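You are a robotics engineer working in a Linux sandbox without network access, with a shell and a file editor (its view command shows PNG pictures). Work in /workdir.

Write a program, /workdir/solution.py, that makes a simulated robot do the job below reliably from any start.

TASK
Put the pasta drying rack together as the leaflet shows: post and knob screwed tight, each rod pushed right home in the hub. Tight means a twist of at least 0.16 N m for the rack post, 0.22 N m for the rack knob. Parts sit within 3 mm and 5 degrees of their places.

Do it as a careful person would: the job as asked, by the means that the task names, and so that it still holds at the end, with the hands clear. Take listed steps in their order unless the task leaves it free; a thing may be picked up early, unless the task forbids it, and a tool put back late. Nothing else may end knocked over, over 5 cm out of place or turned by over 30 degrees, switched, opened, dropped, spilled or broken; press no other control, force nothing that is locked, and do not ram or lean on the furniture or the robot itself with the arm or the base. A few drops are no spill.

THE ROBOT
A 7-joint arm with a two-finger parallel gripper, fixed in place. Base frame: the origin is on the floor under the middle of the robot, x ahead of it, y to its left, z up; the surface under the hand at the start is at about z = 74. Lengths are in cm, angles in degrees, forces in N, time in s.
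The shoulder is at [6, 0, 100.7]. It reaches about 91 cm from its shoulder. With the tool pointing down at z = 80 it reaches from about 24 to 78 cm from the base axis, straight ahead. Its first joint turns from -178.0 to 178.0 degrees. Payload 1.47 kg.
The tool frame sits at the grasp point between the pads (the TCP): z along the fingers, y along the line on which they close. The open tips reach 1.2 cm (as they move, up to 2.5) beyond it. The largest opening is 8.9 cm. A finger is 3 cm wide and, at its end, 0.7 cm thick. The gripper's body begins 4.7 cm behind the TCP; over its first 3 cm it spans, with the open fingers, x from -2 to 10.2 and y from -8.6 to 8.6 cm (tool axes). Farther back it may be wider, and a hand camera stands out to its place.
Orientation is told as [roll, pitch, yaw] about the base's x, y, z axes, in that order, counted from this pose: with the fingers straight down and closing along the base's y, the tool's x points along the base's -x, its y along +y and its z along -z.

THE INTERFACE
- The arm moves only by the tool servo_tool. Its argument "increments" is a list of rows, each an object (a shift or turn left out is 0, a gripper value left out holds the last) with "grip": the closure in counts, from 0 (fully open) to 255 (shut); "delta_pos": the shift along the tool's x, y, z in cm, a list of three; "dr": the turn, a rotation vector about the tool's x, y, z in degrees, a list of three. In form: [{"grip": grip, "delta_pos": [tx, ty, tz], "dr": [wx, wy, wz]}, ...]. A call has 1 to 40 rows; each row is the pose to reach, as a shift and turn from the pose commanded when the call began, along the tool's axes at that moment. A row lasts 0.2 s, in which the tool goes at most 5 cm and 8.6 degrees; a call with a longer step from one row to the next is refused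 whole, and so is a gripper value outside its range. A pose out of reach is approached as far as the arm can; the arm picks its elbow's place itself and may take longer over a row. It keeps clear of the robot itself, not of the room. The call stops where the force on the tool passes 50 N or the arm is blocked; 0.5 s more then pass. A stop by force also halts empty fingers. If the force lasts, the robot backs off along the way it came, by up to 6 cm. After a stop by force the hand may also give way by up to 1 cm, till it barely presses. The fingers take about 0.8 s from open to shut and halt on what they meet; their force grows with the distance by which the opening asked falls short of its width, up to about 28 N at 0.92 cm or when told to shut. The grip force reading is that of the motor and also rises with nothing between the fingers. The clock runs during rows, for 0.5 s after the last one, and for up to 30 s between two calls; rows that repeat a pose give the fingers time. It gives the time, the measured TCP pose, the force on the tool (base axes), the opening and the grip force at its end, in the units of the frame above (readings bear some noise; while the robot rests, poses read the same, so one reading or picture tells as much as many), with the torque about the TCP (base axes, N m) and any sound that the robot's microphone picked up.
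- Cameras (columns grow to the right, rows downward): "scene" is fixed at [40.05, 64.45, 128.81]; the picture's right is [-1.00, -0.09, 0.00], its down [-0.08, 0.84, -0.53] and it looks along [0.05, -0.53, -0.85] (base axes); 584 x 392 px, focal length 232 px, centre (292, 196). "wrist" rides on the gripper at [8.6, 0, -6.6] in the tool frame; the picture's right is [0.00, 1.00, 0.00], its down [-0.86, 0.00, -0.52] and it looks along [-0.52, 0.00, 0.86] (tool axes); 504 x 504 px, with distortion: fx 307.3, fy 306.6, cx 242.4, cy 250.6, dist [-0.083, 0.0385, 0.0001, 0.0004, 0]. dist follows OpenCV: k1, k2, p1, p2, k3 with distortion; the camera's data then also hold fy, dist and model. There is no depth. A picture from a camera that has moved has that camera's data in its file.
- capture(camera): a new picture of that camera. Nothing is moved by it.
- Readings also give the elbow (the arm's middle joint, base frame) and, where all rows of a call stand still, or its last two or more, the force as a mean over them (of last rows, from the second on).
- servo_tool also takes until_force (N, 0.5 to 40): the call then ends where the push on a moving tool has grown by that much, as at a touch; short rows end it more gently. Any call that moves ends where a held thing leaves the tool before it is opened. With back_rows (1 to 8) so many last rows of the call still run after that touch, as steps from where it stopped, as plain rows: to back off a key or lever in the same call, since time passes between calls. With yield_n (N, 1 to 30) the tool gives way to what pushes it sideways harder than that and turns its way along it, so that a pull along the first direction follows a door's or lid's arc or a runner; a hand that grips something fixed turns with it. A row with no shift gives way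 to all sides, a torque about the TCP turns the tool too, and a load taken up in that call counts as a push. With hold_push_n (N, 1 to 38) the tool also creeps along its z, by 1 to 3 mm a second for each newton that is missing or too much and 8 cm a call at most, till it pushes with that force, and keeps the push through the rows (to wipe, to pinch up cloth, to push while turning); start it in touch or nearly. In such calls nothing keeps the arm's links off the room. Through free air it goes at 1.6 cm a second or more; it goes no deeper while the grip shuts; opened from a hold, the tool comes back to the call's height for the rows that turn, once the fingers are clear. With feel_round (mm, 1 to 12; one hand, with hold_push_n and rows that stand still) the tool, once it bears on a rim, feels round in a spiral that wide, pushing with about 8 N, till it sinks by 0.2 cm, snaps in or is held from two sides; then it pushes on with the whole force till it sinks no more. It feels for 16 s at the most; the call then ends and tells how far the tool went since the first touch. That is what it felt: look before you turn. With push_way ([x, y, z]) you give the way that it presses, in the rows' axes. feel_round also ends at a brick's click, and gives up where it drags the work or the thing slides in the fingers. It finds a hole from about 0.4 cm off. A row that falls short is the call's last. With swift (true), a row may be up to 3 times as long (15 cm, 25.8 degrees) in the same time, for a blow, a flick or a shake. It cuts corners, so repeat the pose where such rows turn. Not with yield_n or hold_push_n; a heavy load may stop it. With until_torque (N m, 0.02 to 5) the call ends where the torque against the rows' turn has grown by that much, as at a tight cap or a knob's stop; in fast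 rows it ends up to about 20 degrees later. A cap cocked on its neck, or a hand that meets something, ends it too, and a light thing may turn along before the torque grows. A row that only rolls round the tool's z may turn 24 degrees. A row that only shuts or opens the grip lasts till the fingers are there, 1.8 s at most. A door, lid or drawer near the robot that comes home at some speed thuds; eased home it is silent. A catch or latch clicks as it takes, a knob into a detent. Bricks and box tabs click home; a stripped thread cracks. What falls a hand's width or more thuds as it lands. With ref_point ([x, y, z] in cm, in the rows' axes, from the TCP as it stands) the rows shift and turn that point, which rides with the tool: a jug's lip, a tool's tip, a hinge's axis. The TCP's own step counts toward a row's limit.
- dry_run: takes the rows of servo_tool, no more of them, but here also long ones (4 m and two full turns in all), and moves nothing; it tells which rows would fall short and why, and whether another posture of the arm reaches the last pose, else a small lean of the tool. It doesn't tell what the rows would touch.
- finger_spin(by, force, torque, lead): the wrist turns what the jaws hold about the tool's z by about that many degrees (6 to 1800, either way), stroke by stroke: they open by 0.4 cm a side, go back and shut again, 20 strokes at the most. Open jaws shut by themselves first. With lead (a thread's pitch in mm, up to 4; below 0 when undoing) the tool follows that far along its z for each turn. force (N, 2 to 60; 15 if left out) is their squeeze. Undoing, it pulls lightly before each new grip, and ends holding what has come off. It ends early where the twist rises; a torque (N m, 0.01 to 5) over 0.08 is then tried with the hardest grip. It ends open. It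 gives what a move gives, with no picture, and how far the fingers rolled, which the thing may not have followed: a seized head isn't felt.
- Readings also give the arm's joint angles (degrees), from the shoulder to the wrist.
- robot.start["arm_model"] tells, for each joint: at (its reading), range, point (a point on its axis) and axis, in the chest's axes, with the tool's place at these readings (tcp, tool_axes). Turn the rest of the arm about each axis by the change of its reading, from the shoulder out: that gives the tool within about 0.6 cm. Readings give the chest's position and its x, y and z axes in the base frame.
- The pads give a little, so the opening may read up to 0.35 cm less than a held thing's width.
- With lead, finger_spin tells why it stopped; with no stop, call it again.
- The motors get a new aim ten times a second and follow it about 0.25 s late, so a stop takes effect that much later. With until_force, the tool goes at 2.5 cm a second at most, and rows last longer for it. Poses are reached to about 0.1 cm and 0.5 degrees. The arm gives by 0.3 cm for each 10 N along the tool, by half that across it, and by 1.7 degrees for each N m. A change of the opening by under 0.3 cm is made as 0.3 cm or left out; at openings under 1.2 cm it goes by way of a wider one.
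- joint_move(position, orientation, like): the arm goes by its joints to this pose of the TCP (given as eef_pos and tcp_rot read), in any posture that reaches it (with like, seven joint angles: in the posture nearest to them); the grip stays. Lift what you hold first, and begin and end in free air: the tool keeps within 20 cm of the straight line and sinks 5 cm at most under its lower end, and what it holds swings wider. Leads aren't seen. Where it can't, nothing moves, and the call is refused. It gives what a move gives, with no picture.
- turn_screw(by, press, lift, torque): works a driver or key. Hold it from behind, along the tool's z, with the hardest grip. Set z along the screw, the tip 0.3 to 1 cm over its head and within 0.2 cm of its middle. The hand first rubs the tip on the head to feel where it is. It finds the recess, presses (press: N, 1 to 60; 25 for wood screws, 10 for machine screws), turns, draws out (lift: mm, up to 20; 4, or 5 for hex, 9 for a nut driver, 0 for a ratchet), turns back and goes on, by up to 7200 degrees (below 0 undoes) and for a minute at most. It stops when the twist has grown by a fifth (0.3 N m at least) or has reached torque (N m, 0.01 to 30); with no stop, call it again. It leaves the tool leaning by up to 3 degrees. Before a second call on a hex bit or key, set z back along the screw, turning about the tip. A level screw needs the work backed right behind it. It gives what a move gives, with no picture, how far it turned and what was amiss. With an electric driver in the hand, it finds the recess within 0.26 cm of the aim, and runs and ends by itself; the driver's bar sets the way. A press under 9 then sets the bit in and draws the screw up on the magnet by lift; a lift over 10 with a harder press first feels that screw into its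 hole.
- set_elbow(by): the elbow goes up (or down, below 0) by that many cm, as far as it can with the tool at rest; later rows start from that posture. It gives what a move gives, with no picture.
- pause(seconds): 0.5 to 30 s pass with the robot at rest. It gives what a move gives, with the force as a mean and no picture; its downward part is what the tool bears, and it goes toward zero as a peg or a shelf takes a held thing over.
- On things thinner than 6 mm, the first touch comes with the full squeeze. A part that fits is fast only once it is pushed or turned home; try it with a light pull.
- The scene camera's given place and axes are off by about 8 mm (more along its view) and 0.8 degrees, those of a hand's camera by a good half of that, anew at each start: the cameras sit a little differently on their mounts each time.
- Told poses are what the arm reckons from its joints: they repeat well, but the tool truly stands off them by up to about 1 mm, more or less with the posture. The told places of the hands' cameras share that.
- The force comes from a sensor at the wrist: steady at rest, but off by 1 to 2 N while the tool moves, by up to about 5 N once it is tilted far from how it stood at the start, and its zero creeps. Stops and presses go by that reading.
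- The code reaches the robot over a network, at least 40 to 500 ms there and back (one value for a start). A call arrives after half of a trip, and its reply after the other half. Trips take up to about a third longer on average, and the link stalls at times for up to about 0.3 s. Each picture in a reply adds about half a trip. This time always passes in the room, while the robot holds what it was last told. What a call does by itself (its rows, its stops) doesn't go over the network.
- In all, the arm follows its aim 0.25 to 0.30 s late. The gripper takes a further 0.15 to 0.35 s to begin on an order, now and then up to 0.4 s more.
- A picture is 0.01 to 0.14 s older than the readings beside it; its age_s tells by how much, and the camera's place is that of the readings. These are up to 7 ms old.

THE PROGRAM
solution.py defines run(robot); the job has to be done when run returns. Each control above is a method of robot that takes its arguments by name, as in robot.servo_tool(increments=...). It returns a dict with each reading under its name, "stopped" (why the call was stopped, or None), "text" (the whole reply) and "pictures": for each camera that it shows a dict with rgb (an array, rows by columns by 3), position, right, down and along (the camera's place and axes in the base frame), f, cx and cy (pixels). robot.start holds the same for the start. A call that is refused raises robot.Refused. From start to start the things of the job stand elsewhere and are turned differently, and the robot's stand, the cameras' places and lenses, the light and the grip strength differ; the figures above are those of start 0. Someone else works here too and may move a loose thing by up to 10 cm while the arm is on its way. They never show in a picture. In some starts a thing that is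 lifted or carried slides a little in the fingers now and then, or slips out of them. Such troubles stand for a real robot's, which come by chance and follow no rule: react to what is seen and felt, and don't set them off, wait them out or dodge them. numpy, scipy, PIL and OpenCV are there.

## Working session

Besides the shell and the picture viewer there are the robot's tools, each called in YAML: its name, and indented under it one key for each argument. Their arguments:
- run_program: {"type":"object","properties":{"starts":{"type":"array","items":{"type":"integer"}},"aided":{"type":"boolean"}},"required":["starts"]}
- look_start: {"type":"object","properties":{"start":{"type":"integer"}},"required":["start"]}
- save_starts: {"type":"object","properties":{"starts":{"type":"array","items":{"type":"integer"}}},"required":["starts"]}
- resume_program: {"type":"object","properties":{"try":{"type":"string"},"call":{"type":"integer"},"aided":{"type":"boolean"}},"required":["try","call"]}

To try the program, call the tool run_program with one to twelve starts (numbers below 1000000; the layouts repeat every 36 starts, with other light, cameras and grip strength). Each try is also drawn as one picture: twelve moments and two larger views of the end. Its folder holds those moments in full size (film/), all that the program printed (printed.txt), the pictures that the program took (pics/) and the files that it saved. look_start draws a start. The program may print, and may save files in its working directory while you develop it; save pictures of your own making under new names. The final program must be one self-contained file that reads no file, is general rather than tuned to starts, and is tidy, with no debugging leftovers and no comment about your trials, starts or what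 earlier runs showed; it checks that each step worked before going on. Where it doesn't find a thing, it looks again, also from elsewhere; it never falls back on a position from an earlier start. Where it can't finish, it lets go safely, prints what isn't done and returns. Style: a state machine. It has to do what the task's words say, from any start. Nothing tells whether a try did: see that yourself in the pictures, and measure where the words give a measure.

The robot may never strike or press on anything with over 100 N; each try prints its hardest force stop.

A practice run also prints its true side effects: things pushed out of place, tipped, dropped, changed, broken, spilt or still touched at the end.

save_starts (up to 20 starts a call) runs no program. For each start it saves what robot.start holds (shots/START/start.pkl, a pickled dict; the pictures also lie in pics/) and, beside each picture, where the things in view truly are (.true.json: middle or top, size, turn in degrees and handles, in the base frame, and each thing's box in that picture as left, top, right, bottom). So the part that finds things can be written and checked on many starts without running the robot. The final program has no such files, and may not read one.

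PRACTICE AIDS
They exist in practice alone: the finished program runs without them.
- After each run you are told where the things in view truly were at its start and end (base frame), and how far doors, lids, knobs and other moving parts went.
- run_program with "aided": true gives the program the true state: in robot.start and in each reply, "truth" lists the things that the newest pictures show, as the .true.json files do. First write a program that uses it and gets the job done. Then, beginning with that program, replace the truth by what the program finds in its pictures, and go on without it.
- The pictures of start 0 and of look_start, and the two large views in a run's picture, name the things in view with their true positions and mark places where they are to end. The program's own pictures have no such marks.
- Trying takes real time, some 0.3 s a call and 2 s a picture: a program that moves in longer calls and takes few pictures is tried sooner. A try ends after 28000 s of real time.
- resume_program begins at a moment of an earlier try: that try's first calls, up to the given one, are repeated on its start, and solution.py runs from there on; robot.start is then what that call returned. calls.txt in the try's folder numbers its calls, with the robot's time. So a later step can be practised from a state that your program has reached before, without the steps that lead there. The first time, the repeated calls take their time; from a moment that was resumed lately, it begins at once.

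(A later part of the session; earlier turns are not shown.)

```bash
cd /workdir && sed -n 1216,1720p solution.py
```

```text
    DRAW_FOOT_NEAR = auto()
    LOCATE = auto()
    PICK = auto()
    PUT_ASIDE = auto()
    MOUNT = auto()
    TIGHTEN = auto()
    FIND_HOLES = auto()
    INSPECT = auto()
    PUSH_HOME = auto()
    RECOVER = auto()
    GIVE_UP = auto()
    END = auto()


PUSHES = {POST: 4.0, HUB: 6.5, KNOB: 3.5, ROD: 3.5}
# Twists (N m): the one aimed at, then the least that will do; and the grips for screwing.
TWISTS = {POST: (0.28, 0.2), KNOB: (0.3, 0.25)}
SCREW_GRIPS = {POST: grip_at(17.5, 1.5, 0, 0.75, slack=1.2),
               KNOB: grip_at(2.5, 1.7, 0, 1.15, slack=1.2, hover=3.2)}
THREAD_PITCH, STROKE, MOST_STROKES = 1.25, 180, 20
# Where a seat is felt for: offsets along the pads, where the camera tells least, and across them.
SEARCH = [(0, 0), (0.17, 0), (-0.17, 0), (0, 0.13), (0, -0.13), (0.34, 0), (-0.34, 0), (0.17, 0.17), (-0.17, -0.17),
          (0.17, -0.17), (-0.17, 0.17), (0.5, 0), (-0.5, 0), (0, 0.27), (0, -0.27), (0.67, 0), (-0.67, 0)]
STATIONS = ((50, 46), (58, 22), (62, -2), (58, -27), (38, -25), (37, 12))
FOOT_REACH = 63.5
AS_GRIPPED = [0.08, 0.03, 0.06, 0.2, 0.6, 0.2]
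SLID = [0.6, 0.04, 0.6, 0.3, 6.0, 0.3]
MOST_SETBACKS, MOST_PUSHES = 25, 4


class Job:
    def __init__(self, robot):
        self.arm = Arm(robot)
        self.scene = Scene(self.arm.kinematics.shoulder)
        self.planner = Planner(self.arm.kinematics, self.scene)
        self.foot_known = self.holes_known = False
        self.tight = set()
        self.surveys = self.setbacks = 0
        self.setbacks_at, self.pushes = Counter(), Counter()
        self.overview_views = []
        self.plan = self.part = self.hole = self.source = None
        self.mounting = False

    def run(self):
        state = State.SURVEY
        while state is not State.END:
            state = self.step(state)

    def step(self, state):
        progress = len(self.scene.rack()) + len(self.tight)
        self.planner.unrest = np.clip(self.setbacks_at[progress] - 1, 0, 2)
        try:
            return getattr(self, state.name.lower())()
        except (Setback, ValueError) as setback:
            print(f"{state.name}: {setback}")
            self.setbacks += 1
            self.setbacks_at[progress] += 1
            if state is State.GIVE_UP:
                return State.END
            return State.RECOVER if self.setbacks < MOST_SETBACKS else State.GIVE_UP

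    def wanted(self):
        """The part that is to go on next, if any."""
        for shape in (POST, HUB, KNOB):
            if shape not in self.scene.stack:
                return shape
        return ROD if len(self.scene.filled) < 6 else None

    def next_state(self):
        stack = self.scene.stack
        if self.too_far() > 0 and not stack:
            return State.DRAW_FOOT_NEAR
        if stack and stack[-1] in TWISTS and stack[-1] not in self.tight:
            return State.TIGHTEN
        if self.wanted() is ROD and not self.holes_known:
            return State.FIND_HOLES
        return State.LOCATE if self.wanted() else State.INSPECT

    def too_far(self):
        return norm((self.scene.foot.pose.p - self.arm.kinematics.shoulder)[:2]) - FOOT_REACH

    # Looking

    def look_round(self, target, distance, slant, count, unknown=()):
        """Views of a point, from those places that the arm can get to."""
        views, bodies = [], [*self.scene.bodies(), *unknown]
        if self.arm.gap < WIDE_OPEN - 0.3:
            self.arm.open(WIDE_OPEN)
        for pose, posture in self.planner.vantages(target, distance, slant, count, bodies):
            with suppress(NoWay):
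                self.arm.travel(pose, posture, bodies)
                views.append(self.arm.look())
        if not views:
            raise NoWay("no place to look from is reached")
        return views

    def around(self, thing, but=None):
        """The bodies that may hide part of a thing."""
        return [body for body in self.scene.bodies(but) if isinstance(body, (Thing, Leaflet))
                and norm(body.middle - thing.middle) > 1.5]

    def on_rack(self, thing, views, slack=0.5):
        """A part of the rack as the views show it, or None if it isn't there."""
        spread = [0.15, 0.15, slack, 1.5, 1.5, 0.1] if thing.shape is ROD else [0.15, 0.15, slack, 0.3, 0.3, 0.1]
        seen = track(thing, views, spread, thing.pose.R, 10, self.around(thing))
        there = norm(seen.middle - thing.middle) < MEETS[thing.shape] + 0.3
        return seen if there and seen.support + 0.4 * woodiness(seen, views) > 0.88 else None

    def confirm_on_rack(self, thing, views):
        """Like on_rack, but a part that the views don't show is looked for from other sides."""
        return self.on_rack(thing, views) or self.on_rack(thing, self.look_round(thing.middle, 32, 35, 2))

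    def measure_rod(self, hole, views):
        """The rod in a hole as the views show it, if there is one, and how far it is from being home."""
        home = self.scene.hanging(hole)
        rod = self.on_rack(home, views)
        if rod and norm(rod.pose.p - home.pose.p) < 0.6:
            rod = fit(home, views, [0.03, 0.15, 0.5, 1.5, 0.2, 0.1], home.pose.R, 10, self.around(home))
        return rod, (rod.pose.p - home.pose.p) @ home.pose.z if rod else np.inf

    def read_rack(self, views):
        """Find out which parts the rack bears; one may have come off, or have fallen into its place."""
        scene, stack = self.scene, self.scene.stack
        scene.loose = []
        while stack and not scene.filled and not self.confirm_on_rack(scene.home(stack[-1]), views):
            self.tight.discard(stack.pop())
        if KNOB in stack:
            scene.filled = {hole for hole in range(6) if self.on_rack(scene.hanging(hole), views)}
        else:
            part = scene.left(self.wanted())
            if self.on_rack(part, views) and self.on_rack(part, self.look_round(part.middle, 32, 35, 2, [part])):
                stack.append(part.shape)
        self.holes_known = bool(scene.filled)

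    def check_rack(self, view):
        """Make sure that the rack, as far as it shows, still stands where it was measured."""
        held = [self.arm.held()] if self.arm.load else []
        parts = [self.scene.foot, *(self.scene.home(shape) for shape in self.scene.stack if shape is not KNOB)]
        fits = [fit(part, [view], ON_TABLE, reach=10, bodies=self.around(part) + held) for part in parts]
        stayed = [seen.support > 0.4 and norm(seen.pose.p - part.pose.p) < 0.5
                  for part, seen in zip(parts, fits) if seen.pose is not part.pose]
        if stayed and not any(stayed):
            self.foot_known = False
            raise Setback("the rack isn't where it was")

    def check_load(self, view):
        """Measure how the held part sits in the fingers."""
        tool, rack = view.tool, self.scene.rack()
        guess = self.arm.load.carried(tool)
        seen = fit(guess, [view], AS_GRIPPED, tool.R, 6, rack)
        for turn in (0, 15, -15, 30, -30, 45, -45):
            if seen.support < (FAIR if turn else 0.85):
                turned = Thing(guess.shape, guess.pose.turned(rotation(tool.y * turn), tool([0, 0, 1.5])))
                slid = track(turned, [view], SLID, tool.R, 20, rack)
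                seen = slid if slid.support > (GOOD if turn else seen.support + 0.13) else seen
        if seen.support < FAIR:
            raise Setback(f"the {guess.shape.name} isn't seen clearly in the fingers")
        self.arm.load = seen.carried(tool.inverse())
        if norm(seen.middle - guess.middle) > 2 or angle_between(seen.pose.z, guess.pose.z) > 15:
            raise Setback(f"the {guess.shape.name} has slid too far in the fingers")

    def check_rack_and_load(self):
        view = self.arm.look()
        self.check_rack(view)
        self.check_load(view)

    # Handling

    def go_to(self, stop):
        self.arm.travel(stop.hover, stop.posture, self.scene.bodies())

    def tool_for(self, place):
        """The tool pose, turned as little as can be, that puts the held part in a place."""
        held = self.arm.held().pose
        return self.arm.pose.turned(swing(held.z, place.pose.z), held.p).shifted(place.pose.p - held.p)

    def close_in(self, stop, seen):
        """From its waiting pose, bring the open hand round a thing as it has just been seen."""
        old, new = stop.thing.pose, seen.pose
        tool = stop.tool.turned(swing(old.z, new.z), old.p).shifted(new.p - old.p)
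        near = tool.shifted(-0.65 * norm(stop.hover.p - stop.tool.p) * tool.z)
        if self.arm.follow(self.arm.pose.steps_to(near, 0.5, 2.0) + near.steps_to(tool, 0.3, 2.0), until_force=6):
            if norm(self.arm.pose.p - tool.p) > 0.25:
                raise Setback(f"the fingers met something on their way to the {seen.shape.name}")

    def grasp(self, grip, seen):
        arm = self.arm
        arm.shut()
        if abs(arm.gap - grip.width + 0.1) > 0.3:
            raise Setback(f"the fingers shut to {arm.gap:.1f} cm, which isn't the {seen.shape.name}")
        load = seen.pose
        load = (arm.pose.inverse() @ load).turned(swing(arm.pose.R.T @ load.z, arm.pose.R.T @ load.z * [1, 0, 1]))
        arm.load, arm.width = Thing(seen.shape, load.shifted([0, -load.p[1], 0])), arm.gap

    def back_off(self, distance=HOVER):
        self.arm.glide(self.arm.pose.shifted(-distance * self.arm.pose.z))

    def let_go(self):
        self.arm.open(min(WIDE_OPEN, self.arm.gap + 1.4))
        self.back_off()

    def push_in(self, place):
        """Push the held part along its axis into a place; tells how far short of it it stays."""
        arm, way, shape = self.arm, place.pose.z, place.shape

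        def short():
            return (arm.held().pose.p - place.pose.p) @ way - RESTS[shape]

        for _ in range(6):
            before = short()
            arm.feel(arm.pose.shifted(-way * (before + 0.4)), PUSHES[shape], 0.1)
            if short() < 0.1 or short() > before - 0.06:
                break
        return short()

    def seat(self, place):
        """Bring the held part into its place, feeling round for it if it doesn't go in at once."""
        arm, shape, way = self.arm, place.shape, place.pose.z
        entry, highest = min(MEETS[shape] - RESTS[shape], 1.2), 0
        self.check_rack_and_load()
        for along, across in SEARCH:
            before = axes(way, arm.pose.y) @ [across, along, MEETS[shape] + 0.6]
            arm.glide(self.tool_for(place).shifted(before), 1.0)
            self.check_rack_and_load()
            arm.glide(self.tool_for(place).shifted(before), 1.0)
            short = self.push_in(place)
            highest = max(highest, short)
            if short < 0.25 * entry or short < min(0.6 * entry, highest - 0.6 * entry):
                return
            arm.glide(arm.pose.shifted(way * (MEETS[shape] + 0.6 - RESTS[shape] - short)), 0.4)
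        raise Setback(f"the {shape.name} doesn't go into its seat")

    def screw(self, grip, twist, lowest):
        """Turn the part between the open fingers, stroke by stroke; tells whether it took the twist."""
        arm, middle = self.arm, self.arm.pose
        arm.roll(-STROKE / 2)
        for _ in range(MOST_STROKES):
            lead = THREAD_PITCH if arm.pose.p[2] > lowest else 0.1
            reason = arm.call("finger_spin", by=STROKE, force=28, torque=twist, lead=lead)["stopped"]
            if arm.gap < grip.opening - 0.3:
                arm.open(grip.opening)
            turned = (bearing(middle.R.T @ arm.pose.x) + 135) % 360 - 135
            if reason:
                arm.roll(-turned)
                return "torque asked for" in reason
            arm.roll(-turned - STROKE / 2)
        arm.roll(STROKE / 2)
        return False

    def set_down(self):
        """Lower the held part till it rests, and let go of it."""
        arm = self.arm
        arm.feel(arm.pose.shifted(UP * (TABLE - 0.3 - arm.held().lowest())), 3.0, 0.2)
        self.scene.loose.append(arm.held())
        self.let_go()

    # States

    def survey(self):
        """Find everything on the table; each new survey looks from other places."""
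        arm, scene = self.arm, self.scene
        unknown = [] if scene.foot else [Box(Pose(), (44, -60, TABLE), (110, 70, TABLE + Leaflet.HEIGHT))]
        aside = heading(115 * self.surveys) * 7 * (self.surveys > 0)
        self.surveys += 1
        views = self.overview_views = []
        for x, y in STATIONS[::1 if arm.pose.p[1] > 5 else -1]:
            with suppress(NoWay):
                views += self.look_round(np.array([x, y, TABLE]) + aside, 52, 0, 1, unknown)
        measured = scene.foot
        if not (views and scene.read_surroundings(views)):
            raise Setback("the foot isn't found")
        self.foot_known = self.foot_known and norm(scene.foot.pose.p - measured.pose.p) < 0.25
        if self.foot_known:
            scene.foot = measured
        self.read_rack(views)
        return State.TAKE_STOCK if self.foot_known else State.CALIBRATE

    def calibrate(self):
        """Measure the foot's place and, while it is bare, the way the camera sits on the hand."""
        scene, bare = self.scene, not self.scene.stack
        views = self.look_round(scene.foot.middle, 22 if bare else 40, 28, 4) + self.overview_views
        foot, error = scene.foot, self.arm.camera.error
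        for reach in (12, 3):
            foot = fit(foot, views, ON_TABLE, reach=reach, bodies=self.around(foot), calibrate=bare)
        if foot.support < GOOD - 0.1 * self.planner.unrest:
            self.arm.camera.error = error
            raise Setback("the views of the foot don't agree")
        scene.read_surroundings(self.overview_views)
        scene.foot, self.foot_known = foot, True
        return State.TAKE_STOCK

    def take_stock(self):
        """Find the parts that are still loose."""
        self.scene.read_parts(self.overview_views, 0.15 * self.planner.unrest)
        return self.next_state()

    def draw_foot_near(self):
        """Slide a foot that stands out of reach a little nearer, by its stud."""
        arm, scene, foot = self.arm, self.scene, self.scene.foot
        way = unit((arm.kinematics.shoulder - foot.pose.p) * [1, 1, 0])
        grip = grip_at(4.2, 0.4, 0, 0.45)
        tool = Pose(foot.pose(grip.pose.p), tool_axes(bearing(way) + 90, 0))
        hover = tool.shifted(UP * HOVER + way * 2)
        postures, strain = arm.kinematics.postures([hover])
        if not np.isfinite(strain[0]):
            raise Setback("the foot is out of reach")
        stop = Stop(0, foot, tool, hover, postures[0])
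        arm.open(grip.opening)
        self.go_to(stop)
        self.check_rack(arm.look())
        self.close_in(stop, foot)
        arm.shut()
        arm.glide(arm.pose.shifted(way * min(self.too_far() + 1.2, 4.9)), 0.2)
        self.let_go()
        return State.SURVEY

    def locate(self):
        """Look closely at the next part and plan how to move it."""
        scene, shape = self.scene, self.wanted()
        found = [thing for thing in scene.loose if thing.shape is shape]
        if not found:
            raise Setback(f"no loose {shape.name} is found")
        for guess in sorted(found, key=lambda thing: (thing.support < FAIR, norm(thing.middle - scene.foot.middle))):
            views = self.look_round(guess.middle, 19 + 0.3 * shape.length, 38, 2 + (shape is KNOB))
            part = identify(guess, views, self.around(guess))
            if part.support < FAIR or part.lowest() < TABLE - 0.5:
                raise Setback(f"the {shape.name} isn't where it was seen")
            scene.loose[scene.loose.index(guess)] = self.part = part.settled()
            empty = [hole for hole in range(6) if hole not in scene.filled]
            self.hole = max(empty, key=lambda hole: norm(scene.home(ROD, hole).middle - part.middle))
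            self.plan, self.mounting = self.planner.next_move(self.part, scene.home(shape, self.hole))
            if self.plan:
                return State.PICK
        raise Setback(f"no way is found to take hold of the {shape.name}")

    def pick(self):
        arm, (grip, pick, _) = self.arm, self.plan
        arm.open(grip.opening)
        self.go_to(pick)
        seen = track(pick.thing, [arm.look()], [1, 1, 0.08, 0.7, 0.7, 5], bodies=self.around(pick.thing))
        if seen.support < FAIR:
            raise Setback(f"the {seen.shape.name} isn't where it was seen")
        self.scene.loose.remove(self.part)
        self.scene.loose.append(seen)
        if norm(seen.middle - pick.thing.middle) > 0.5 or angle_between(seen.pose.z, pick.thing.pose.z) > 5:
            return State.LOCATE
        self.close_in(pick, seen)
        if fit(seen, [arm.look()], [0.1, 0.1, 0.05, 0.5, 0.5, 1], reach=8, bodies=self.around(seen)).support < POOR:
            raise Setback(f"the {seen.shape.name} isn't seen between the fingers")
        self.grasp(grip, seen)
        self.scene.loose.remove(seen)
        self.source = Stop(0, seen, arm.pose, arm.pose.shifted(lift_from_table(seen)), arm.q)
        arm.glide(self.source.hover, 0.7)
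        self.check_load(arm.look())
        return State.MOUNT if self.mounting else State.PUT_ASIDE

    def put_aside(self):
        """Lay the held part on the bare table in a way that makes it easier to take."""
        arm, place = self.arm, self.plan[2]
        self.go_to(place)
        self.check_load(arm.look())
        arm.glide(self.tool_for(place.thing).shifted(UP * 1.5))
        self.set_down()
        return State.LOCATE

    def mount(self):
        """Put the held part on the rack."""
        arm, scene, place = self.arm, self.scene, self.plan[2].thing
        shape = place.shape
        self.go_to(self.plan[2])
        try:
            self.seat(place)
        except Setback:
            arm.glide(arm.pose.shifted(3 * place.pose.z), 0.7)
            raise
        self.let_go()
        if shape is ROD:
            scene.filled.add(self.hole)
        else:
            scene.stack.append(shape)
        if not self.confirm_on_rack(scene.left(shape, self.hole), [arm.look()]):
            raise Setback(f"the {shape.name} isn't seen on the rack")
        return self.next_state()

    def tighten(self):
        arm, scene = self.arm, self.scene
        shape = scene.stack[-1]
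        grip, home, loose = SCREW_GRIPS[shape], scene.home(shape), scene.left(shape)
        stop = self.planner.stop(grip, [(loose, 0)], self.around(home), lift=lambda _: UP)
        if not np.isfinite(stop.cost):
            raise Setback(f"the top of the {shape.name} is out of reach")
        arm.open(grip.opening)
        self.go_to(stop)
        self.check_rack(arm.look())
        self.close_in(stop, loose)
        took = any(self.screw(grip, twist, stop.tool.p[2] - RESTS[shape] - 0.3) for twist in TWISTS[shape])
        self.back_off(grip.hover)
        seen = self.on_rack(home, self.look_round(home.pose(UP * shape.length), 26, 50, 2))
        if not (took and seen and seen.pose.p[2] - home.pose.p[2] < 0.25):
            raise Setback(f"the {shape.name} isn't screwed tight")
        self.tight.add(shape)
        return self.next_state()

    def find_holes(self):
        scene = self.scene
        hub = scene.home(HUB)
        views = self.look_round(hub.middle, 19, 48, 3)
        seen = self.on_rack(hub, views, 0.15)
        turn, clearness = hole_bearing(seen or hub, views, self.around(hub))
        if not seen or clearness < 0.15:
            raise Setback("the hub's holes aren't seen clearly")
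        scene.hole_bearing += (turn - scene.hole_bearing + 30) % 60 - 30
        self.holes_known = True
        return self.next_state()

    def inspect(self):
        """Look the finished rack over, and more closely at a rod that doesn't seem to be home."""
        scene = self.scene
        views = self.look_round(scene.home(HUB).middle, 30, 20, 3)
        for hole in range(6):
            rod, out = self.measure_rod(hole, views)
            if out > 0.15:
                rod, out = self.measure_rod(hole, self.look_round(scene.hanging(hole).pose(UP * 14), 20, 25, 3))
            if not rod:
                raise Setback("a rod isn't seen in its hole")
            if out > (0.25 if self.pushes[hole] else 0.15):
                self.part, self.hole = rod, hole
                return State.PUSH_HOME if self.pushes[hole] < MOST_PUSHES else State.GIVE_UP
        print("The rack is put together.")
        return State.END

    def push_home(self):
        """Take hold of a rod that stands out of its hole, lift it level and push it right in."""
        arm, rod, home = self.arm, self.part, self.scene.home(ROD, self.hole)
        self.pushes[self.hole] += 1
        stops = [(self.planner.stop(grip, [(rod, 0)], self.around(rod), limit=20), grip)
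                 for grip in grips(ROD, MOUNTING_LEANS[ROD])[:40]]
        stop, grip = min(stops, key=lambda pair: pair[0].cost + pair[1].cost)
        if not np.isfinite(stop.cost):
            raise Setback("a rod that stands out is out of reach")
        arm.open(grip.opening)
        self.go_to(stop)
        self.check_rack(arm.look())
        self.close_in(stop, rod)
        self.grasp(grip, rod)
        try:
            arm.glide(self.tool_for(home).shifted(home.pose.z * ((rod.pose.p - home.pose.p) @ home.pose.z)), 0.2)
            self.push_in(home)
        finally:
            self.let_go()
        return State.INSPECT

    def recover(self):
        """Put what is held back where it was taken from, and get the hand clear."""
        arm, source = self.arm, self.source
        if arm.load:
            level = source.hover.turned(swing(arm.load.carried(source.hover).pose.z, source.thing.pose.z))
            postures, strain = arm.kinematics.inverse([level, source.hover], [source.posture] * 2)
            k = 0 if np.isfinite(strain[0]) else 1
            arm.travel((level, source.hover)[k], postures[k], self.scene.bodies())
            self.set_down()
        else:
            self.let_go()
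        return State.SURVEY

    def give_up(self):
        """Tell what isn't done, set down what is held and get the hand clear."""
        scene = self.scene
        missing = [f"the {shape.name} isn't on the rack" for shape in (POST, HUB, KNOB) if shape not in scene.stack]
        missing += [f"the {shape.name} isn't tight" for shape in TWISTS if shape not in self.tight]
        empty = 6 - len(scene.filled)
        missing += [f"{empty} of the hub's holes are empty" if empty else "the rods aren't all seen to be home"]
        print("Not done:", ", ".join(missing))
        try:
            self.recover()
        except Setback:
            if self.arm.load:
                self.set_down()
        return State.END


def run(robot):
    Job(robot).run()
```

run_program:
  starts: [219,220,221,222,223,224,225,226,227,228,229,230]
  aided: false

```text
start 219: the program ran to its end; ended at 853 s after 350 calls; force stops 0; side effects: none; picture: runs/033_start219/film.png
truly, at the start (base frame, cm): marble foot middle [72.9, 8.5, 76.5], turned 2.0 degrees; rack hub middle [56.1, -28.5, 77.1], turned -159.0 degrees; drying rod middle [60.8, 51.2, 76.6], turned 102.0 degrees; drying rod middle [61.6, 47.3, 76.6], turned 102.0 degrees; drying rod middle [62.5, 43.4, 76.6], turned 102.0 degrees; drying rod middle [63.3, 39.5, 76.6], turned 102.0 degrees; drying rod middle [64.1, 35.6, 76.6], turned 102.0 degrees; drying rod middle [65.0, 31.7, 76.6], turned 102.0 degrees; rack post middle [66.4, -12.9, 75.5], turned 110.0 degrees; rack knob middle [49.5, -19.1, 76.7], turned -147.0 degrees; hub board middle [57.3, -24.2, 75.9], turned -90.0 degrees
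truly, at the end (base frame, cm): marble foot middle [68.6, 7.9, 76.5], turned 1.0 degrees; rack hub middle [68.6, 8.0, 97.8], turned -127.0 degrees; drying rod middle [64.8, 17.1, 96.6], turned -150.0 degrees; drying rod middle [74.7, 15.7, 96.7], turned 153.0 degrees; drying rod middle [58.8, 9.3, 96.7], turned -96.0 degrees; drying rod middle [78.4, 6.6, 96.6], turned 84.0 degrees; drying rod middle [62.5, 0.1, 96.6], turned -29.0 degrees; drying rod middle [72.5, -1.2, 96.6], turned 32.0 degrees; rack post middle [68.6, 7.9, 89.4], turned -75.0 degrees; rack knob middle [68.6, 7.9, 101.8], turned 132.0 degrees
The rack is put together.

start 220: the program ran to its end; ended at 829 s after 327 calls; force stops 0; side effects: none; picture: runs/033_start220/film.png
truly, at the start (base frame, cm): marble foot middle [57.8, 19.4, 76.5], turned -66.0 degrees; rack hub middle [54.5, -20.8, 77.1], turned -174.0 degrees; drying rod middle [48.4, 58.6, 76.6], turned 115.0 degrees; drying rod middle [50.1, 55.0, 76.6], turned 115.0 degrees; drying rod middle [51.7, 51.4, 76.6], turned 115.0 degrees; drying rod middle [53.4, 47.7, 76.6], turned 115.0 degrees; drying rod middle [55.1, 44.1, 76.6], turned 115.0 degrees; drying rod middle [56.8, 40.5, 76.6], turned 115.0 degrees; rack post middle [65.0, -11.1, 76.4], turned -28.0 degrees; rack knob middle [39.5, -14.7, 76.7], turned -106.0 degrees
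truly, at the end (base frame, cm): marble foot middle [57.8, 19.4, 76.5], turned -66.0 degrees; rack hub middle [57.7, 19.4, 97.8], turned -132.0 degrees; drying rod middle [54.8, 28.9, 96.6], turned -154.0 degrees; drying rod middle [64.6, 26.6, 96.7], turned 151.0 degrees; drying rod middle [48.1, 21.6, 96.6], turned -94.0 degrees; drying rod middle [67.4, 17.3, 96.6], turned 86.0 degrees; drying rod middle [50.9, 12.2, 96.6], turned -35.0 degrees; drying rod middle [60.6, 9.9, 96.6], turned 26.0 degrees; rack post middle [57.8, 19.4, 89.4], turned -67.0 degrees; rack knob middle [57.8, 19.4, 101.8], turned -68.0 degrees; pasta rack leaflet middle [89.9, 20.5, 87.3], turned -99.0 degrees
The rack is put together.

start 221: the program ran to its end; ended at 743 s after 313 calls; force stops 0; side effects: none; picture: runs/033_start221/film.png
truly, at the start (base frame, cm): marble foot middle [63.6, 1.5, 76.5], turned 7.0 degrees; rack hub middle [50.4, -16.3, 77.1], turned 42.0 degrees; drying rod middle [50.8, 50.7, 76.6], turned 85.0 degrees; drying rod middle [50.5, 46.7, 76.6], turned 85.0 degrees; drying rod middle [50.1, 42.7, 76.6], turned 85.0 degrees; drying rod middle [49.8, 38.7, 76.6], turned 85.0 degrees; drying rod middle [49.5, 34.8, 76.6], turned 85.0 degrees; drying rod middle [49.1, 30.8, 76.6], turned 85.0 degrees; rack post middle [64.0, -10.4, 75.5], turned 69.0 degrees; rack knob middle [40.3, -26.7, 76.7], turned 56.0 degrees; hub board middle [51.2, -22.0, 75.9], turned -89.0 degrees
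truly, at the end (base frame, cm): marble foot middle [63.6, 1.5, 76.5], turned 7.0 degrees; rack hub middle [63.6, 1.5, 97.8], turned 55.0 degrees; drying rod middle [59.3, 10.4, 96.6], turned -145.0 degrees; drying rod middle [69.3, 9.6, 96.6], turned 154.0 degrees; drying rod middle [53.7, 2.1, 96.7], turned -91.0 degrees; drying rod middle [73.5, 0.8, 96.6], turned 94.0 degrees; drying rod middle [58.0, -6.7, 96.6], turned -25.0 degrees; drying rod middle [67.9, -7.4, 96.6], turned 34.0 degrees; rack post middle [63.6, 1.5, 89.4], turned -138.0 degrees; rack knob middle [63.6, 1.5, 101.8], turned 86.0 degrees; pasta rack leaflet middle [89.6, 3.2, 87.3], turned -93.0 degrees
The rack is put together.

start 222: the program ran to its end; ended at 829 s after 317 calls; force stops 0; side effects: none; picture: runs/033_start222/film.png
truly, at the start (base frame, cm): marble foot middle [41.5, 9.4, 76.5], turned -64.0 degrees; rack hub middle [56.9, -27.1, 77.0], turned 128.0 degrees; drying rod middle [46.2, 51.8, 76.6], turned 73.0 degrees; drying rod middle [45.0, 48.0, 76.6], turned 73.0 degrees; drying rod middle [43.8, 44.2, 76.6], turned 73.0 degrees; drying rod middle [42.6, 40.4, 76.6], turned 73.0 degrees; drying rod middle [41.5, 36.6, 76.6], turned 73.0 degrees; drying rod middle [40.3, 32.7, 76.6], turned 73.0 degrees; rack post middle [63.3, -8.5, 75.5], turned -10.0 degrees; rack knob middle [37.4, -16.3, 76.7], turned -97.0 degrees; rod board middle [43.3, 42.4, 75.3], turned -107.0 degrees; pasta rack leaflet middle [80.1, 12.9, 87.3], turned -82.0 degrees
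truly, at the end (base frame, cm): marble foot middle [41.5, 9.4, 76.5], turned -64.0 degrees; rack hub middle [41.6, 9.4, 97.8], turned -141.0 degrees; drying rod middle [39.8, 19.1, 96.6], turned -162.0 degrees; drying rod middle [49.2, 15.7, 96.6], turned 138.0 degrees; drying rod middle [32.2, 12.7, 96.7], turned -103.0 degrees; drying rod middle [50.8, 5.9, 96.6], turned 78.0 degrees; drying rod middle [33.7, 3.3, 96.6], turned 119.0 degrees; drying rod middle [43.2, -0.4, 96.6], turned 19.0 degrees; rack post middle [41.5, 9.4, 89.4], turned 88.0 degrees; rack knob middle [41.5, 9.4, 101.8], turned -62.0 degrees
The rack is put together.

start 223: the program ran to its end; ended at 1099 s after 489 calls; force stops 0; side effects: none; picture: runs/033_start223/film.png
truly, at the start (base frame, cm): marble foot middle [59.5, 16.1, 76.5], turned 85.0 degrees; rack hub middle [55.2, -17.5, 77.1], turned -30.0 degrees; drying rod middle [48.8, 55.3, 76.6], turned 116.0 degrees; drying rod middle [50.6, 51.7, 76.6], turned 116.0 degrees; drying rod middle [52.4, 48.1, 76.6], turned 116.0 degrees; drying rod middle [54.1, 44.5, 76.6], turned 116.0 degrees; drying rod middle [55.9, 41.0, 76.6], turned 116.0 degrees; drying rod middle [57.7, 37.4, 76.6], turned 116.0 degrees; rack post middle [71.4, -14.0, 75.5], turned -7.0 degrees; rack knob middle [43.2, -13.7, 75.8], turned -109.0 degrees; rod board middle [53.2, 46.4, 75.3], turned -64.0 degrees
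truly, at the end (base frame, cm): marble foot middle [59.5, 16.1, 76.5], turned 85.0 degrees; rack hub middle [59.5, 16.1, 97.8], turned -1.0 degrees; drying rod middle [54.9, 24.9, 96.6], turned -144.0 degrees; drying rod middle [64.8, 24.6, 96.6], turned 156.0 degrees; drying rod middle [49.6, 16.5, 96.6], turned -90.0 degrees; drying rod middle [69.4, 15.8, 96.6], turned 90.0 degrees; drying rod middle [54.2, 7.7, 96.6], turned -24.0 degrees; drying rod middle [64.2, 7.3, 96.6], turned 36.0 degrees; rack post middle [59.5, 16.1, 89.4], turned 171.0 degrees; rack knob middle [59.5, 16.1, 101.8], turned 41.0 degrees
The rack is put together.

start 224: the program ran to its end; ended at 798 s after 341 calls; force stops 0; side effects: none; picture: runs/033_start224/film.png
truly, at the start (base frame, cm): marble foot middle [59.2, 15.4, 76.5], turned 37.0 degrees; rack hub middle [57.0, -14.4, 77.1], turned 35.0 degrees; drying rod middle [59.7, 56.1, 76.6], turned 65.0 degrees; drying rod middle [58.0, 52.4, 76.6], turned 65.0 degrees; drying rod middle [56.3, 48.8, 76.6], turned 65.0 degrees; drying rod middle [54.6, 45.2, 76.6], turned 65.0 degrees; drying rod middle [52.9, 41.6, 76.6], turned 65.0 degrees; drying rod middle [51.2, 38.0, 76.6], turned 65.0 degrees; rack post middle [76.3, -13.9, 75.5], turned 0.0 degrees; rack knob middle [41.3, -20.3, 75.6], turned -64.0 degrees
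truly, at the end (base frame, cm): marble foot middle [59.2, 15.4, 76.5], turned 37.0 degrees; rack hub middle [59.3, 15.4, 97.8], turned 66.0 degrees; drying rod middle [63.3, 24.5, 96.7], turned -33.0 degrees; drying rod middle [53.5, 23.4, 96.6], turned -135.0 degrees; drying rod middle [49.4, 14.4, 96.6], turned -81.0 degrees; drying rod middle [69.2, 16.4, 96.6], turned 104.0 degrees; drying rod middle [55.2, 6.4, 96.6], turned -16.0 degrees; drying rod middle [65.0, 7.3, 96.6], turned 44.0 degrees; rack post middle [59.2, 15.4, 89.4], turned 118.0 degrees; rack knob middle [59.2, 15.4, 101.8], turned 87.0 degrees
The rack is put together.

start 225: the program ran to its end; ended at 806 s after 333 calls; force stops 0; side effects: none; picture: runs/033_start225/film.png
truly, at the start (base frame, cm): marble foot middle [60.7, 12.7, 76.5], turned -44.0 degrees; rack hub middle [59.3, -14.7, 77.1], turned -51.0 degrees; drying rod middle [45.5, 50.7, 76.6], turned 113.0 degrees; drying rod middle [47.1, 47.0, 76.6], turned 113.0 degrees; drying rod middle [48.6, 43.3, 76.6], turned 113.0 degrees; drying rod middle [50.1, 39.6, 76.6], turned 113.0 degrees; drying rod middle [51.7, 35.9, 76.6], turned 113.0 degrees; drying rod middle [53.2, 32.2, 76.6], turned 113.0 degrees; rack post middle [80.4, -26.1, 75.5], turned -30.0 degrees; rack knob middle [47.9, -12.3, 76.7], turned 130.0 degrees; rod board middle [49.3, 41.5, 75.3], turned -67.0 degrees
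truly, at the end (base frame, cm): marble foot middle [60.7, 12.7, 76.5], turned -44.0 degrees; rack hub middle [60.6, 12.7, 97.8], turned -20.0 degrees; drying rod middle [59.1, 22.5, 96.6], turned -163.0 degrees; drying rod middle [51.3, 16.2, 96.6], turned -102.0 degrees; drying rod middle [68.1, 19.2, 96.6], turned -57.0 degrees; drying rod middle [52.9, 6.5, 96.6], turned -43.0 degrees; drying rod middle [70.1, 9.6, 96.6], turned 81.0 degrees; drying rod middle [62.3, 3.0, 96.6], turned 18.0 degrees; rack post middle [60.7, 12.7, 89.4], turned -6.0 degrees; rack knob middle [60.7, 12.7, 101.8], turned 149.0 degrees
The rack is put together.

start 226: the program ran to its end; ended at 889 s after 355 calls; force stops 0; side effects: none; picture: runs/033_start226/film.png
truly, at the start (base frame, cm): marble foot middle [53.5, 16.6, 76.5], turned -179.0 degrees; rack hub middle [56.1, -12.3, 77.1], turned -9.0 degrees; drying rod middle [51.4, 57.0, 76.6], turned 57.0 degrees; drying rod middle [49.2, 53.6, 76.6], turned 57.0 degrees; drying rod middle [47.0, 50.3, 76.6], turned 57.0 degrees; drying rod middle [44.8, 46.9, 76.6], turned 57.0 degrees; drying rod middle [42.6, 43.6, 76.6], turned 57.0 degrees; drying rod middle [40.4, 40.2, 76.6], turned 57.0 degrees; rack post middle [67.9, -1.4, 75.5], turned 110.0 degrees; rack knob middle [36.5, -3.9, 75.8], turned 72.0 degrees; rod board middle [45.9, 48.7, 75.3], turned -123.0 degrees; pasta rack leaflet middle [85.0, 19.0, 87.3], turned -90.0 degrees
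truly, at the end (base frame, cm): marble foot middle [53.4, 16.6, 76.5], turned -179.0 degrees; rack hub middle [53.4, 16.6, 97.8], turned 26.0 degrees; drying rod middle [54.3, 26.5, 96.6], turned -176.0 degrees; drying rod middle [45.3, 22.3, 96.6], turned -116.0 degrees; drying rod middle [62.4, 21.0, 96.6], turned 124.0 degrees; drying rod middle [44.4, 12.6, 96.6], turned 105.0 degrees; drying rod middle [52.6, 6.8, 96.6], turned 4.0 degrees; drying rod middle [61.6, 11.0, 96.6], turned 64.0 degrees; rack post middle [53.4, 16.6, 89.4], turned 100.0 degrees; rack knob middle [53.4, 16.6, 101.8], turned 22.0 degrees
MOUNT: the post has slid too far in the fingers
The rack is put together.

start 227: the program ran to its end; ended at 823 s after 318 calls; force stops 0; side effects: none; picture: runs/033_start227/film.png
truly, at the start (base frame, cm): marble foot middle [61.5, 10.7, 76.5], turned -120.0 degrees; rack hub middle [53.7, -19.7, 77.1], turned 78.0 degrees; drying rod middle [58.2, 51.7, 76.6], turned 107.0 degrees; drying rod middle [59.4, 47.8, 76.6], turned 107.0 degrees; drying rod middle [60.5, 44.0, 76.6], turned 107.0 degrees; drying rod middle [61.7, 40.2, 76.6], turned 107.0 degrees; drying rod middle [62.8, 36.3, 76.6], turned 107.0 degrees; drying rod middle [64.0, 32.5, 76.6], turned 107.0 degrees; rack post middle [63.8, -13.7, 75.9], turned 136.0 degrees; rack knob middle [43.4, -32.2, 76.7], turned -51.0 degrees
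truly, at the end (base frame, cm): marble foot middle [61.5, 10.7, 76.5], turned -120.0 degrees; rack hub middle [61.5, 10.7, 97.8], turned 113.0 degrees; drying rod middle [57.7, 19.9, 96.6], turned -150.0 degrees; drying rod middle [67.7, 18.4, 96.6], turned 149.0 degrees; drying rod middle [51.6, 12.1, 96.7], turned -96.0 degrees; drying rod middle [71.3, 9.3, 96.7], turned 83.0 degrees; drying rod middle [55.3, 2.9, 96.6], turned -30.0 degrees; drying rod middle [65.2, 1.5, 96.6], turned 30.0 degrees; rack post middle [61.5, 10.7, 89.4], turned 93.0 degrees; rack knob middle [61.5, 10.7, 101.8], turned -5.0 degrees
The rack is put together.

start 228: the program ran to its end; ended at 837 s after 322 calls; force stops 0; side effects: none; picture: runs/033_start228/film.png
truly, at the start (base frame, cm): marble foot middle [53.7, 4.3, 76.5], turned -85.0 degrees; rack hub middle [40.7, -22.6, 76.9], turned -164.0 degrees; drying rod middle [56.2, 46.3, 76.6], turned 78.0 degrees; drying rod middle [55.4, 42.4, 76.6], turned 78.0 degrees; drying rod middle [54.5, 38.5, 76.6], turned 78.0 degrees; drying rod middle [53.7, 34.6, 76.6], turned 78.0 degrees; drying rod middle [52.9, 30.7, 76.6], turned 78.0 degrees; drying rod middle [52.0, 26.7, 76.6], turned 78.0 degrees; rack post middle [65.5, -25.1, 75.5], turned 159.0 degrees; rack knob middle [30.5, -30.4, 76.7], turned -89.0 degrees; rod board middle [54.1, 36.6, 75.3], turned -102.0 degrees
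truly, at the end (base frame, cm): marble foot middle [53.7, 4.3, 76.5], turned -85.0 degrees; rack hub middle [53.7, 4.4, 97.8], turned -73.0 degrees; drying rod middle [50.8, 13.8, 96.6], turned -154.0 degrees; drying rod middle [60.5, 11.6, 96.6], turned 146.0 degrees; drying rod middle [44.0, 6.4, 96.6], turned -93.0 degrees; drying rod middle [63.4, 2.1, 96.6], turned 85.0 degrees; drying rod middle [47.0, -2.9, 96.6], turned -35.0 degrees; drying rod middle [56.6, -5.1, 96.6], turned 26.0 degrees; rack post middle [53.7, 4.3, 89.4], turned -168.0 degrees; rack knob middle [53.7, 4.3, 101.8], turned -56.0 degrees
The rack is put together.

start 229: the program ran to its end; ended at 800 s after 319 calls; force stops 0; side effects: none; picture: runs/033_start229/film.png
truly, at the start (base frame, cm): marble foot middle [56.4, 11.4, 76.5], turned 71.0 degrees; rack hub middle [45.4, -12.2, 77.1], turned -63.0 degrees; drying rod middle [41.7, 53.9, 76.6], turned 87.0 degrees; drying rod middle [41.5, 49.9, 76.6], turned 87.0 degrees; drying rod middle [41.3, 45.9, 76.6], turned 87.0 degrees; drying rod middle [41.1, 41.9, 76.6], turned 87.0 degrees; drying rod middle [40.9, 37.9, 76.6], turned 87.0 degrees; drying rod middle [40.7, 33.9, 76.6], turned 87.0 degrees; rack post middle [66.6, -14.9, 75.5], turned -171.0 degrees; rack knob middle [28.1, -22.3, 76.7], turned -48.0 degrees; rod board middle [41.2, 44.0, 75.3], turned -93.0 degrees
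truly, at the end (base frame, cm): marble foot middle [56.4, 11.4, 76.5], turned 71.0 degrees; rack hub middle [56.4, 11.4, 97.8], turned -34.0 degrees; drying rod middle [57.3, 21.3, 96.6], turned -177.0 degrees; drying rod middle [48.3, 17.1, 96.6], turned -117.0 degrees; drying rod middle [47.4, 7.2, 96.6], turned 106.0 degrees; drying rod middle [65.4, 15.5, 96.6], turned 123.0 degrees; drying rod middle [55.5, 1.5, 96.6], turned 3.0 degrees; drying rod middle [64.5, 5.7, 96.6], turned 63.0 degrees; rack post middle [56.4, 11.4, 89.4], turned -54.0 degrees; rack knob middle [56.4, 11.4, 101.8], turned 57.0 degrees
The rack is put together.

start 230: the program ran to its end; ended at 980 s after 394 calls; force stops 0; side effects: none; picture: runs/033_start230/film.png
truly, at the start (base frame, cm): marble foot middle [58.0, 8.6, 76.5], turned -31.0 degrees; rack hub middle [55.2, -23.0, 77.1], turned -90.0 degrees; drying rod middle [49.8, 49.6, 76.6], turned 107.0 degrees; drying rod middle [51.0, 45.8, 76.6], turned 107.0 degrees; drying rod middle [52.2, 42.0, 76.6], turned 107.0 degrees; drying rod middle [53.4, 38.1, 76.6], turned 107.0 degrees; drying rod middle [54.6, 34.3, 76.6], turned 107.0 degrees; drying rod middle [55.8, 30.5, 76.6], turned 107.0 degrees; rack post middle [65.8, -21.5, 76.4], turned -40.0 degrees; rack knob middle [41.1, -11.5, 75.8], turned 132.0 degrees; hub board middle [54.0, -25.5, 75.9], turned -96.0 degrees
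truly, at the end (base frame, cm): marble foot middle [58.0, 8.6, 76.5], turned -31.0 degrees; rack hub middle [58.0, 8.7, 97.8], turned -51.0 degrees; drying rod middle [51.8, 16.4, 96.6], turned -132.0 degrees; drying rod middle [61.7, 17.9, 96.6], turned 167.0 degrees; drying rod middle [48.2, 7.0, 96.7], turned -79.0 degrees; drying rod middle [67.8, 10.1, 96.6], turned 107.0 degrees; drying rod middle [64.2, 0.9, 96.6], turned 47.0 degrees; drying rod middle [54.5, -0.6, 96.6], turned -13.0 degrees; rack post middle [58.0, 8.6, 89.4], turned -62.0 degrees; rack knob middle [58.0, 8.6, 101.8], turned -145.0 degrees
PICK: the hub isn't seen between the fingers
The rack is put together.
```

```bash
cd /workdir && cat tmp/rr.py; ls runs/033_start226; python3 tmp/rr.py 033; grep -n "finger_spin" runs/033_start226/calls.txt | cut -c1-260 | tail -8
```

```text
# rr.py RUN: from the truth in the last views, rod radii about the foot
import sys,glob,pickle,numpy as np
for d in sorted(glob.glob(f'/workdir/runs/{sys.argv[1]}_start*')):
    rods={};foot=None
    for f in sorted(glob.glob(d+'/v*.pkl'))[-3:]:
        T=pickle.load(open(f,'rb'))['truth'] or []
        for x in T:
            if x['name']=='rack hub': foot=np.array(x['centre'])
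        for x in T:
            if x['name']=='drying rod' and foot is not None:
                v=np.array(x['centre'])-foot; rods[round(np.degrees(np.arctan2(v[1],v[0]))/6)]=round(float(np.hypot(*v[:2])),2)
    print(d.split('/')[-1],list(rods.values()))
calls.txt
film
film.png
pics
printed.txt
solution.py
033_start219 []
033_start220 []
033_start221 []
033_start222 []
033_start223 []
033_start224 []
033_start225 []
033_start226 []
033_start227 []
033_start228 []
033_start229 []
033_start230 []
179:179 481.8 s finger_spin
181:181 493.6 s finger_spin
183:183 505.2 s finger_spin
185:185 517.5 s finger_spin
187:187 529.2 s finger_spin
189:189 541.5 s finger_spin
191:191 553.2 s finger_spin
193:193 569.8 s finger_spin
```

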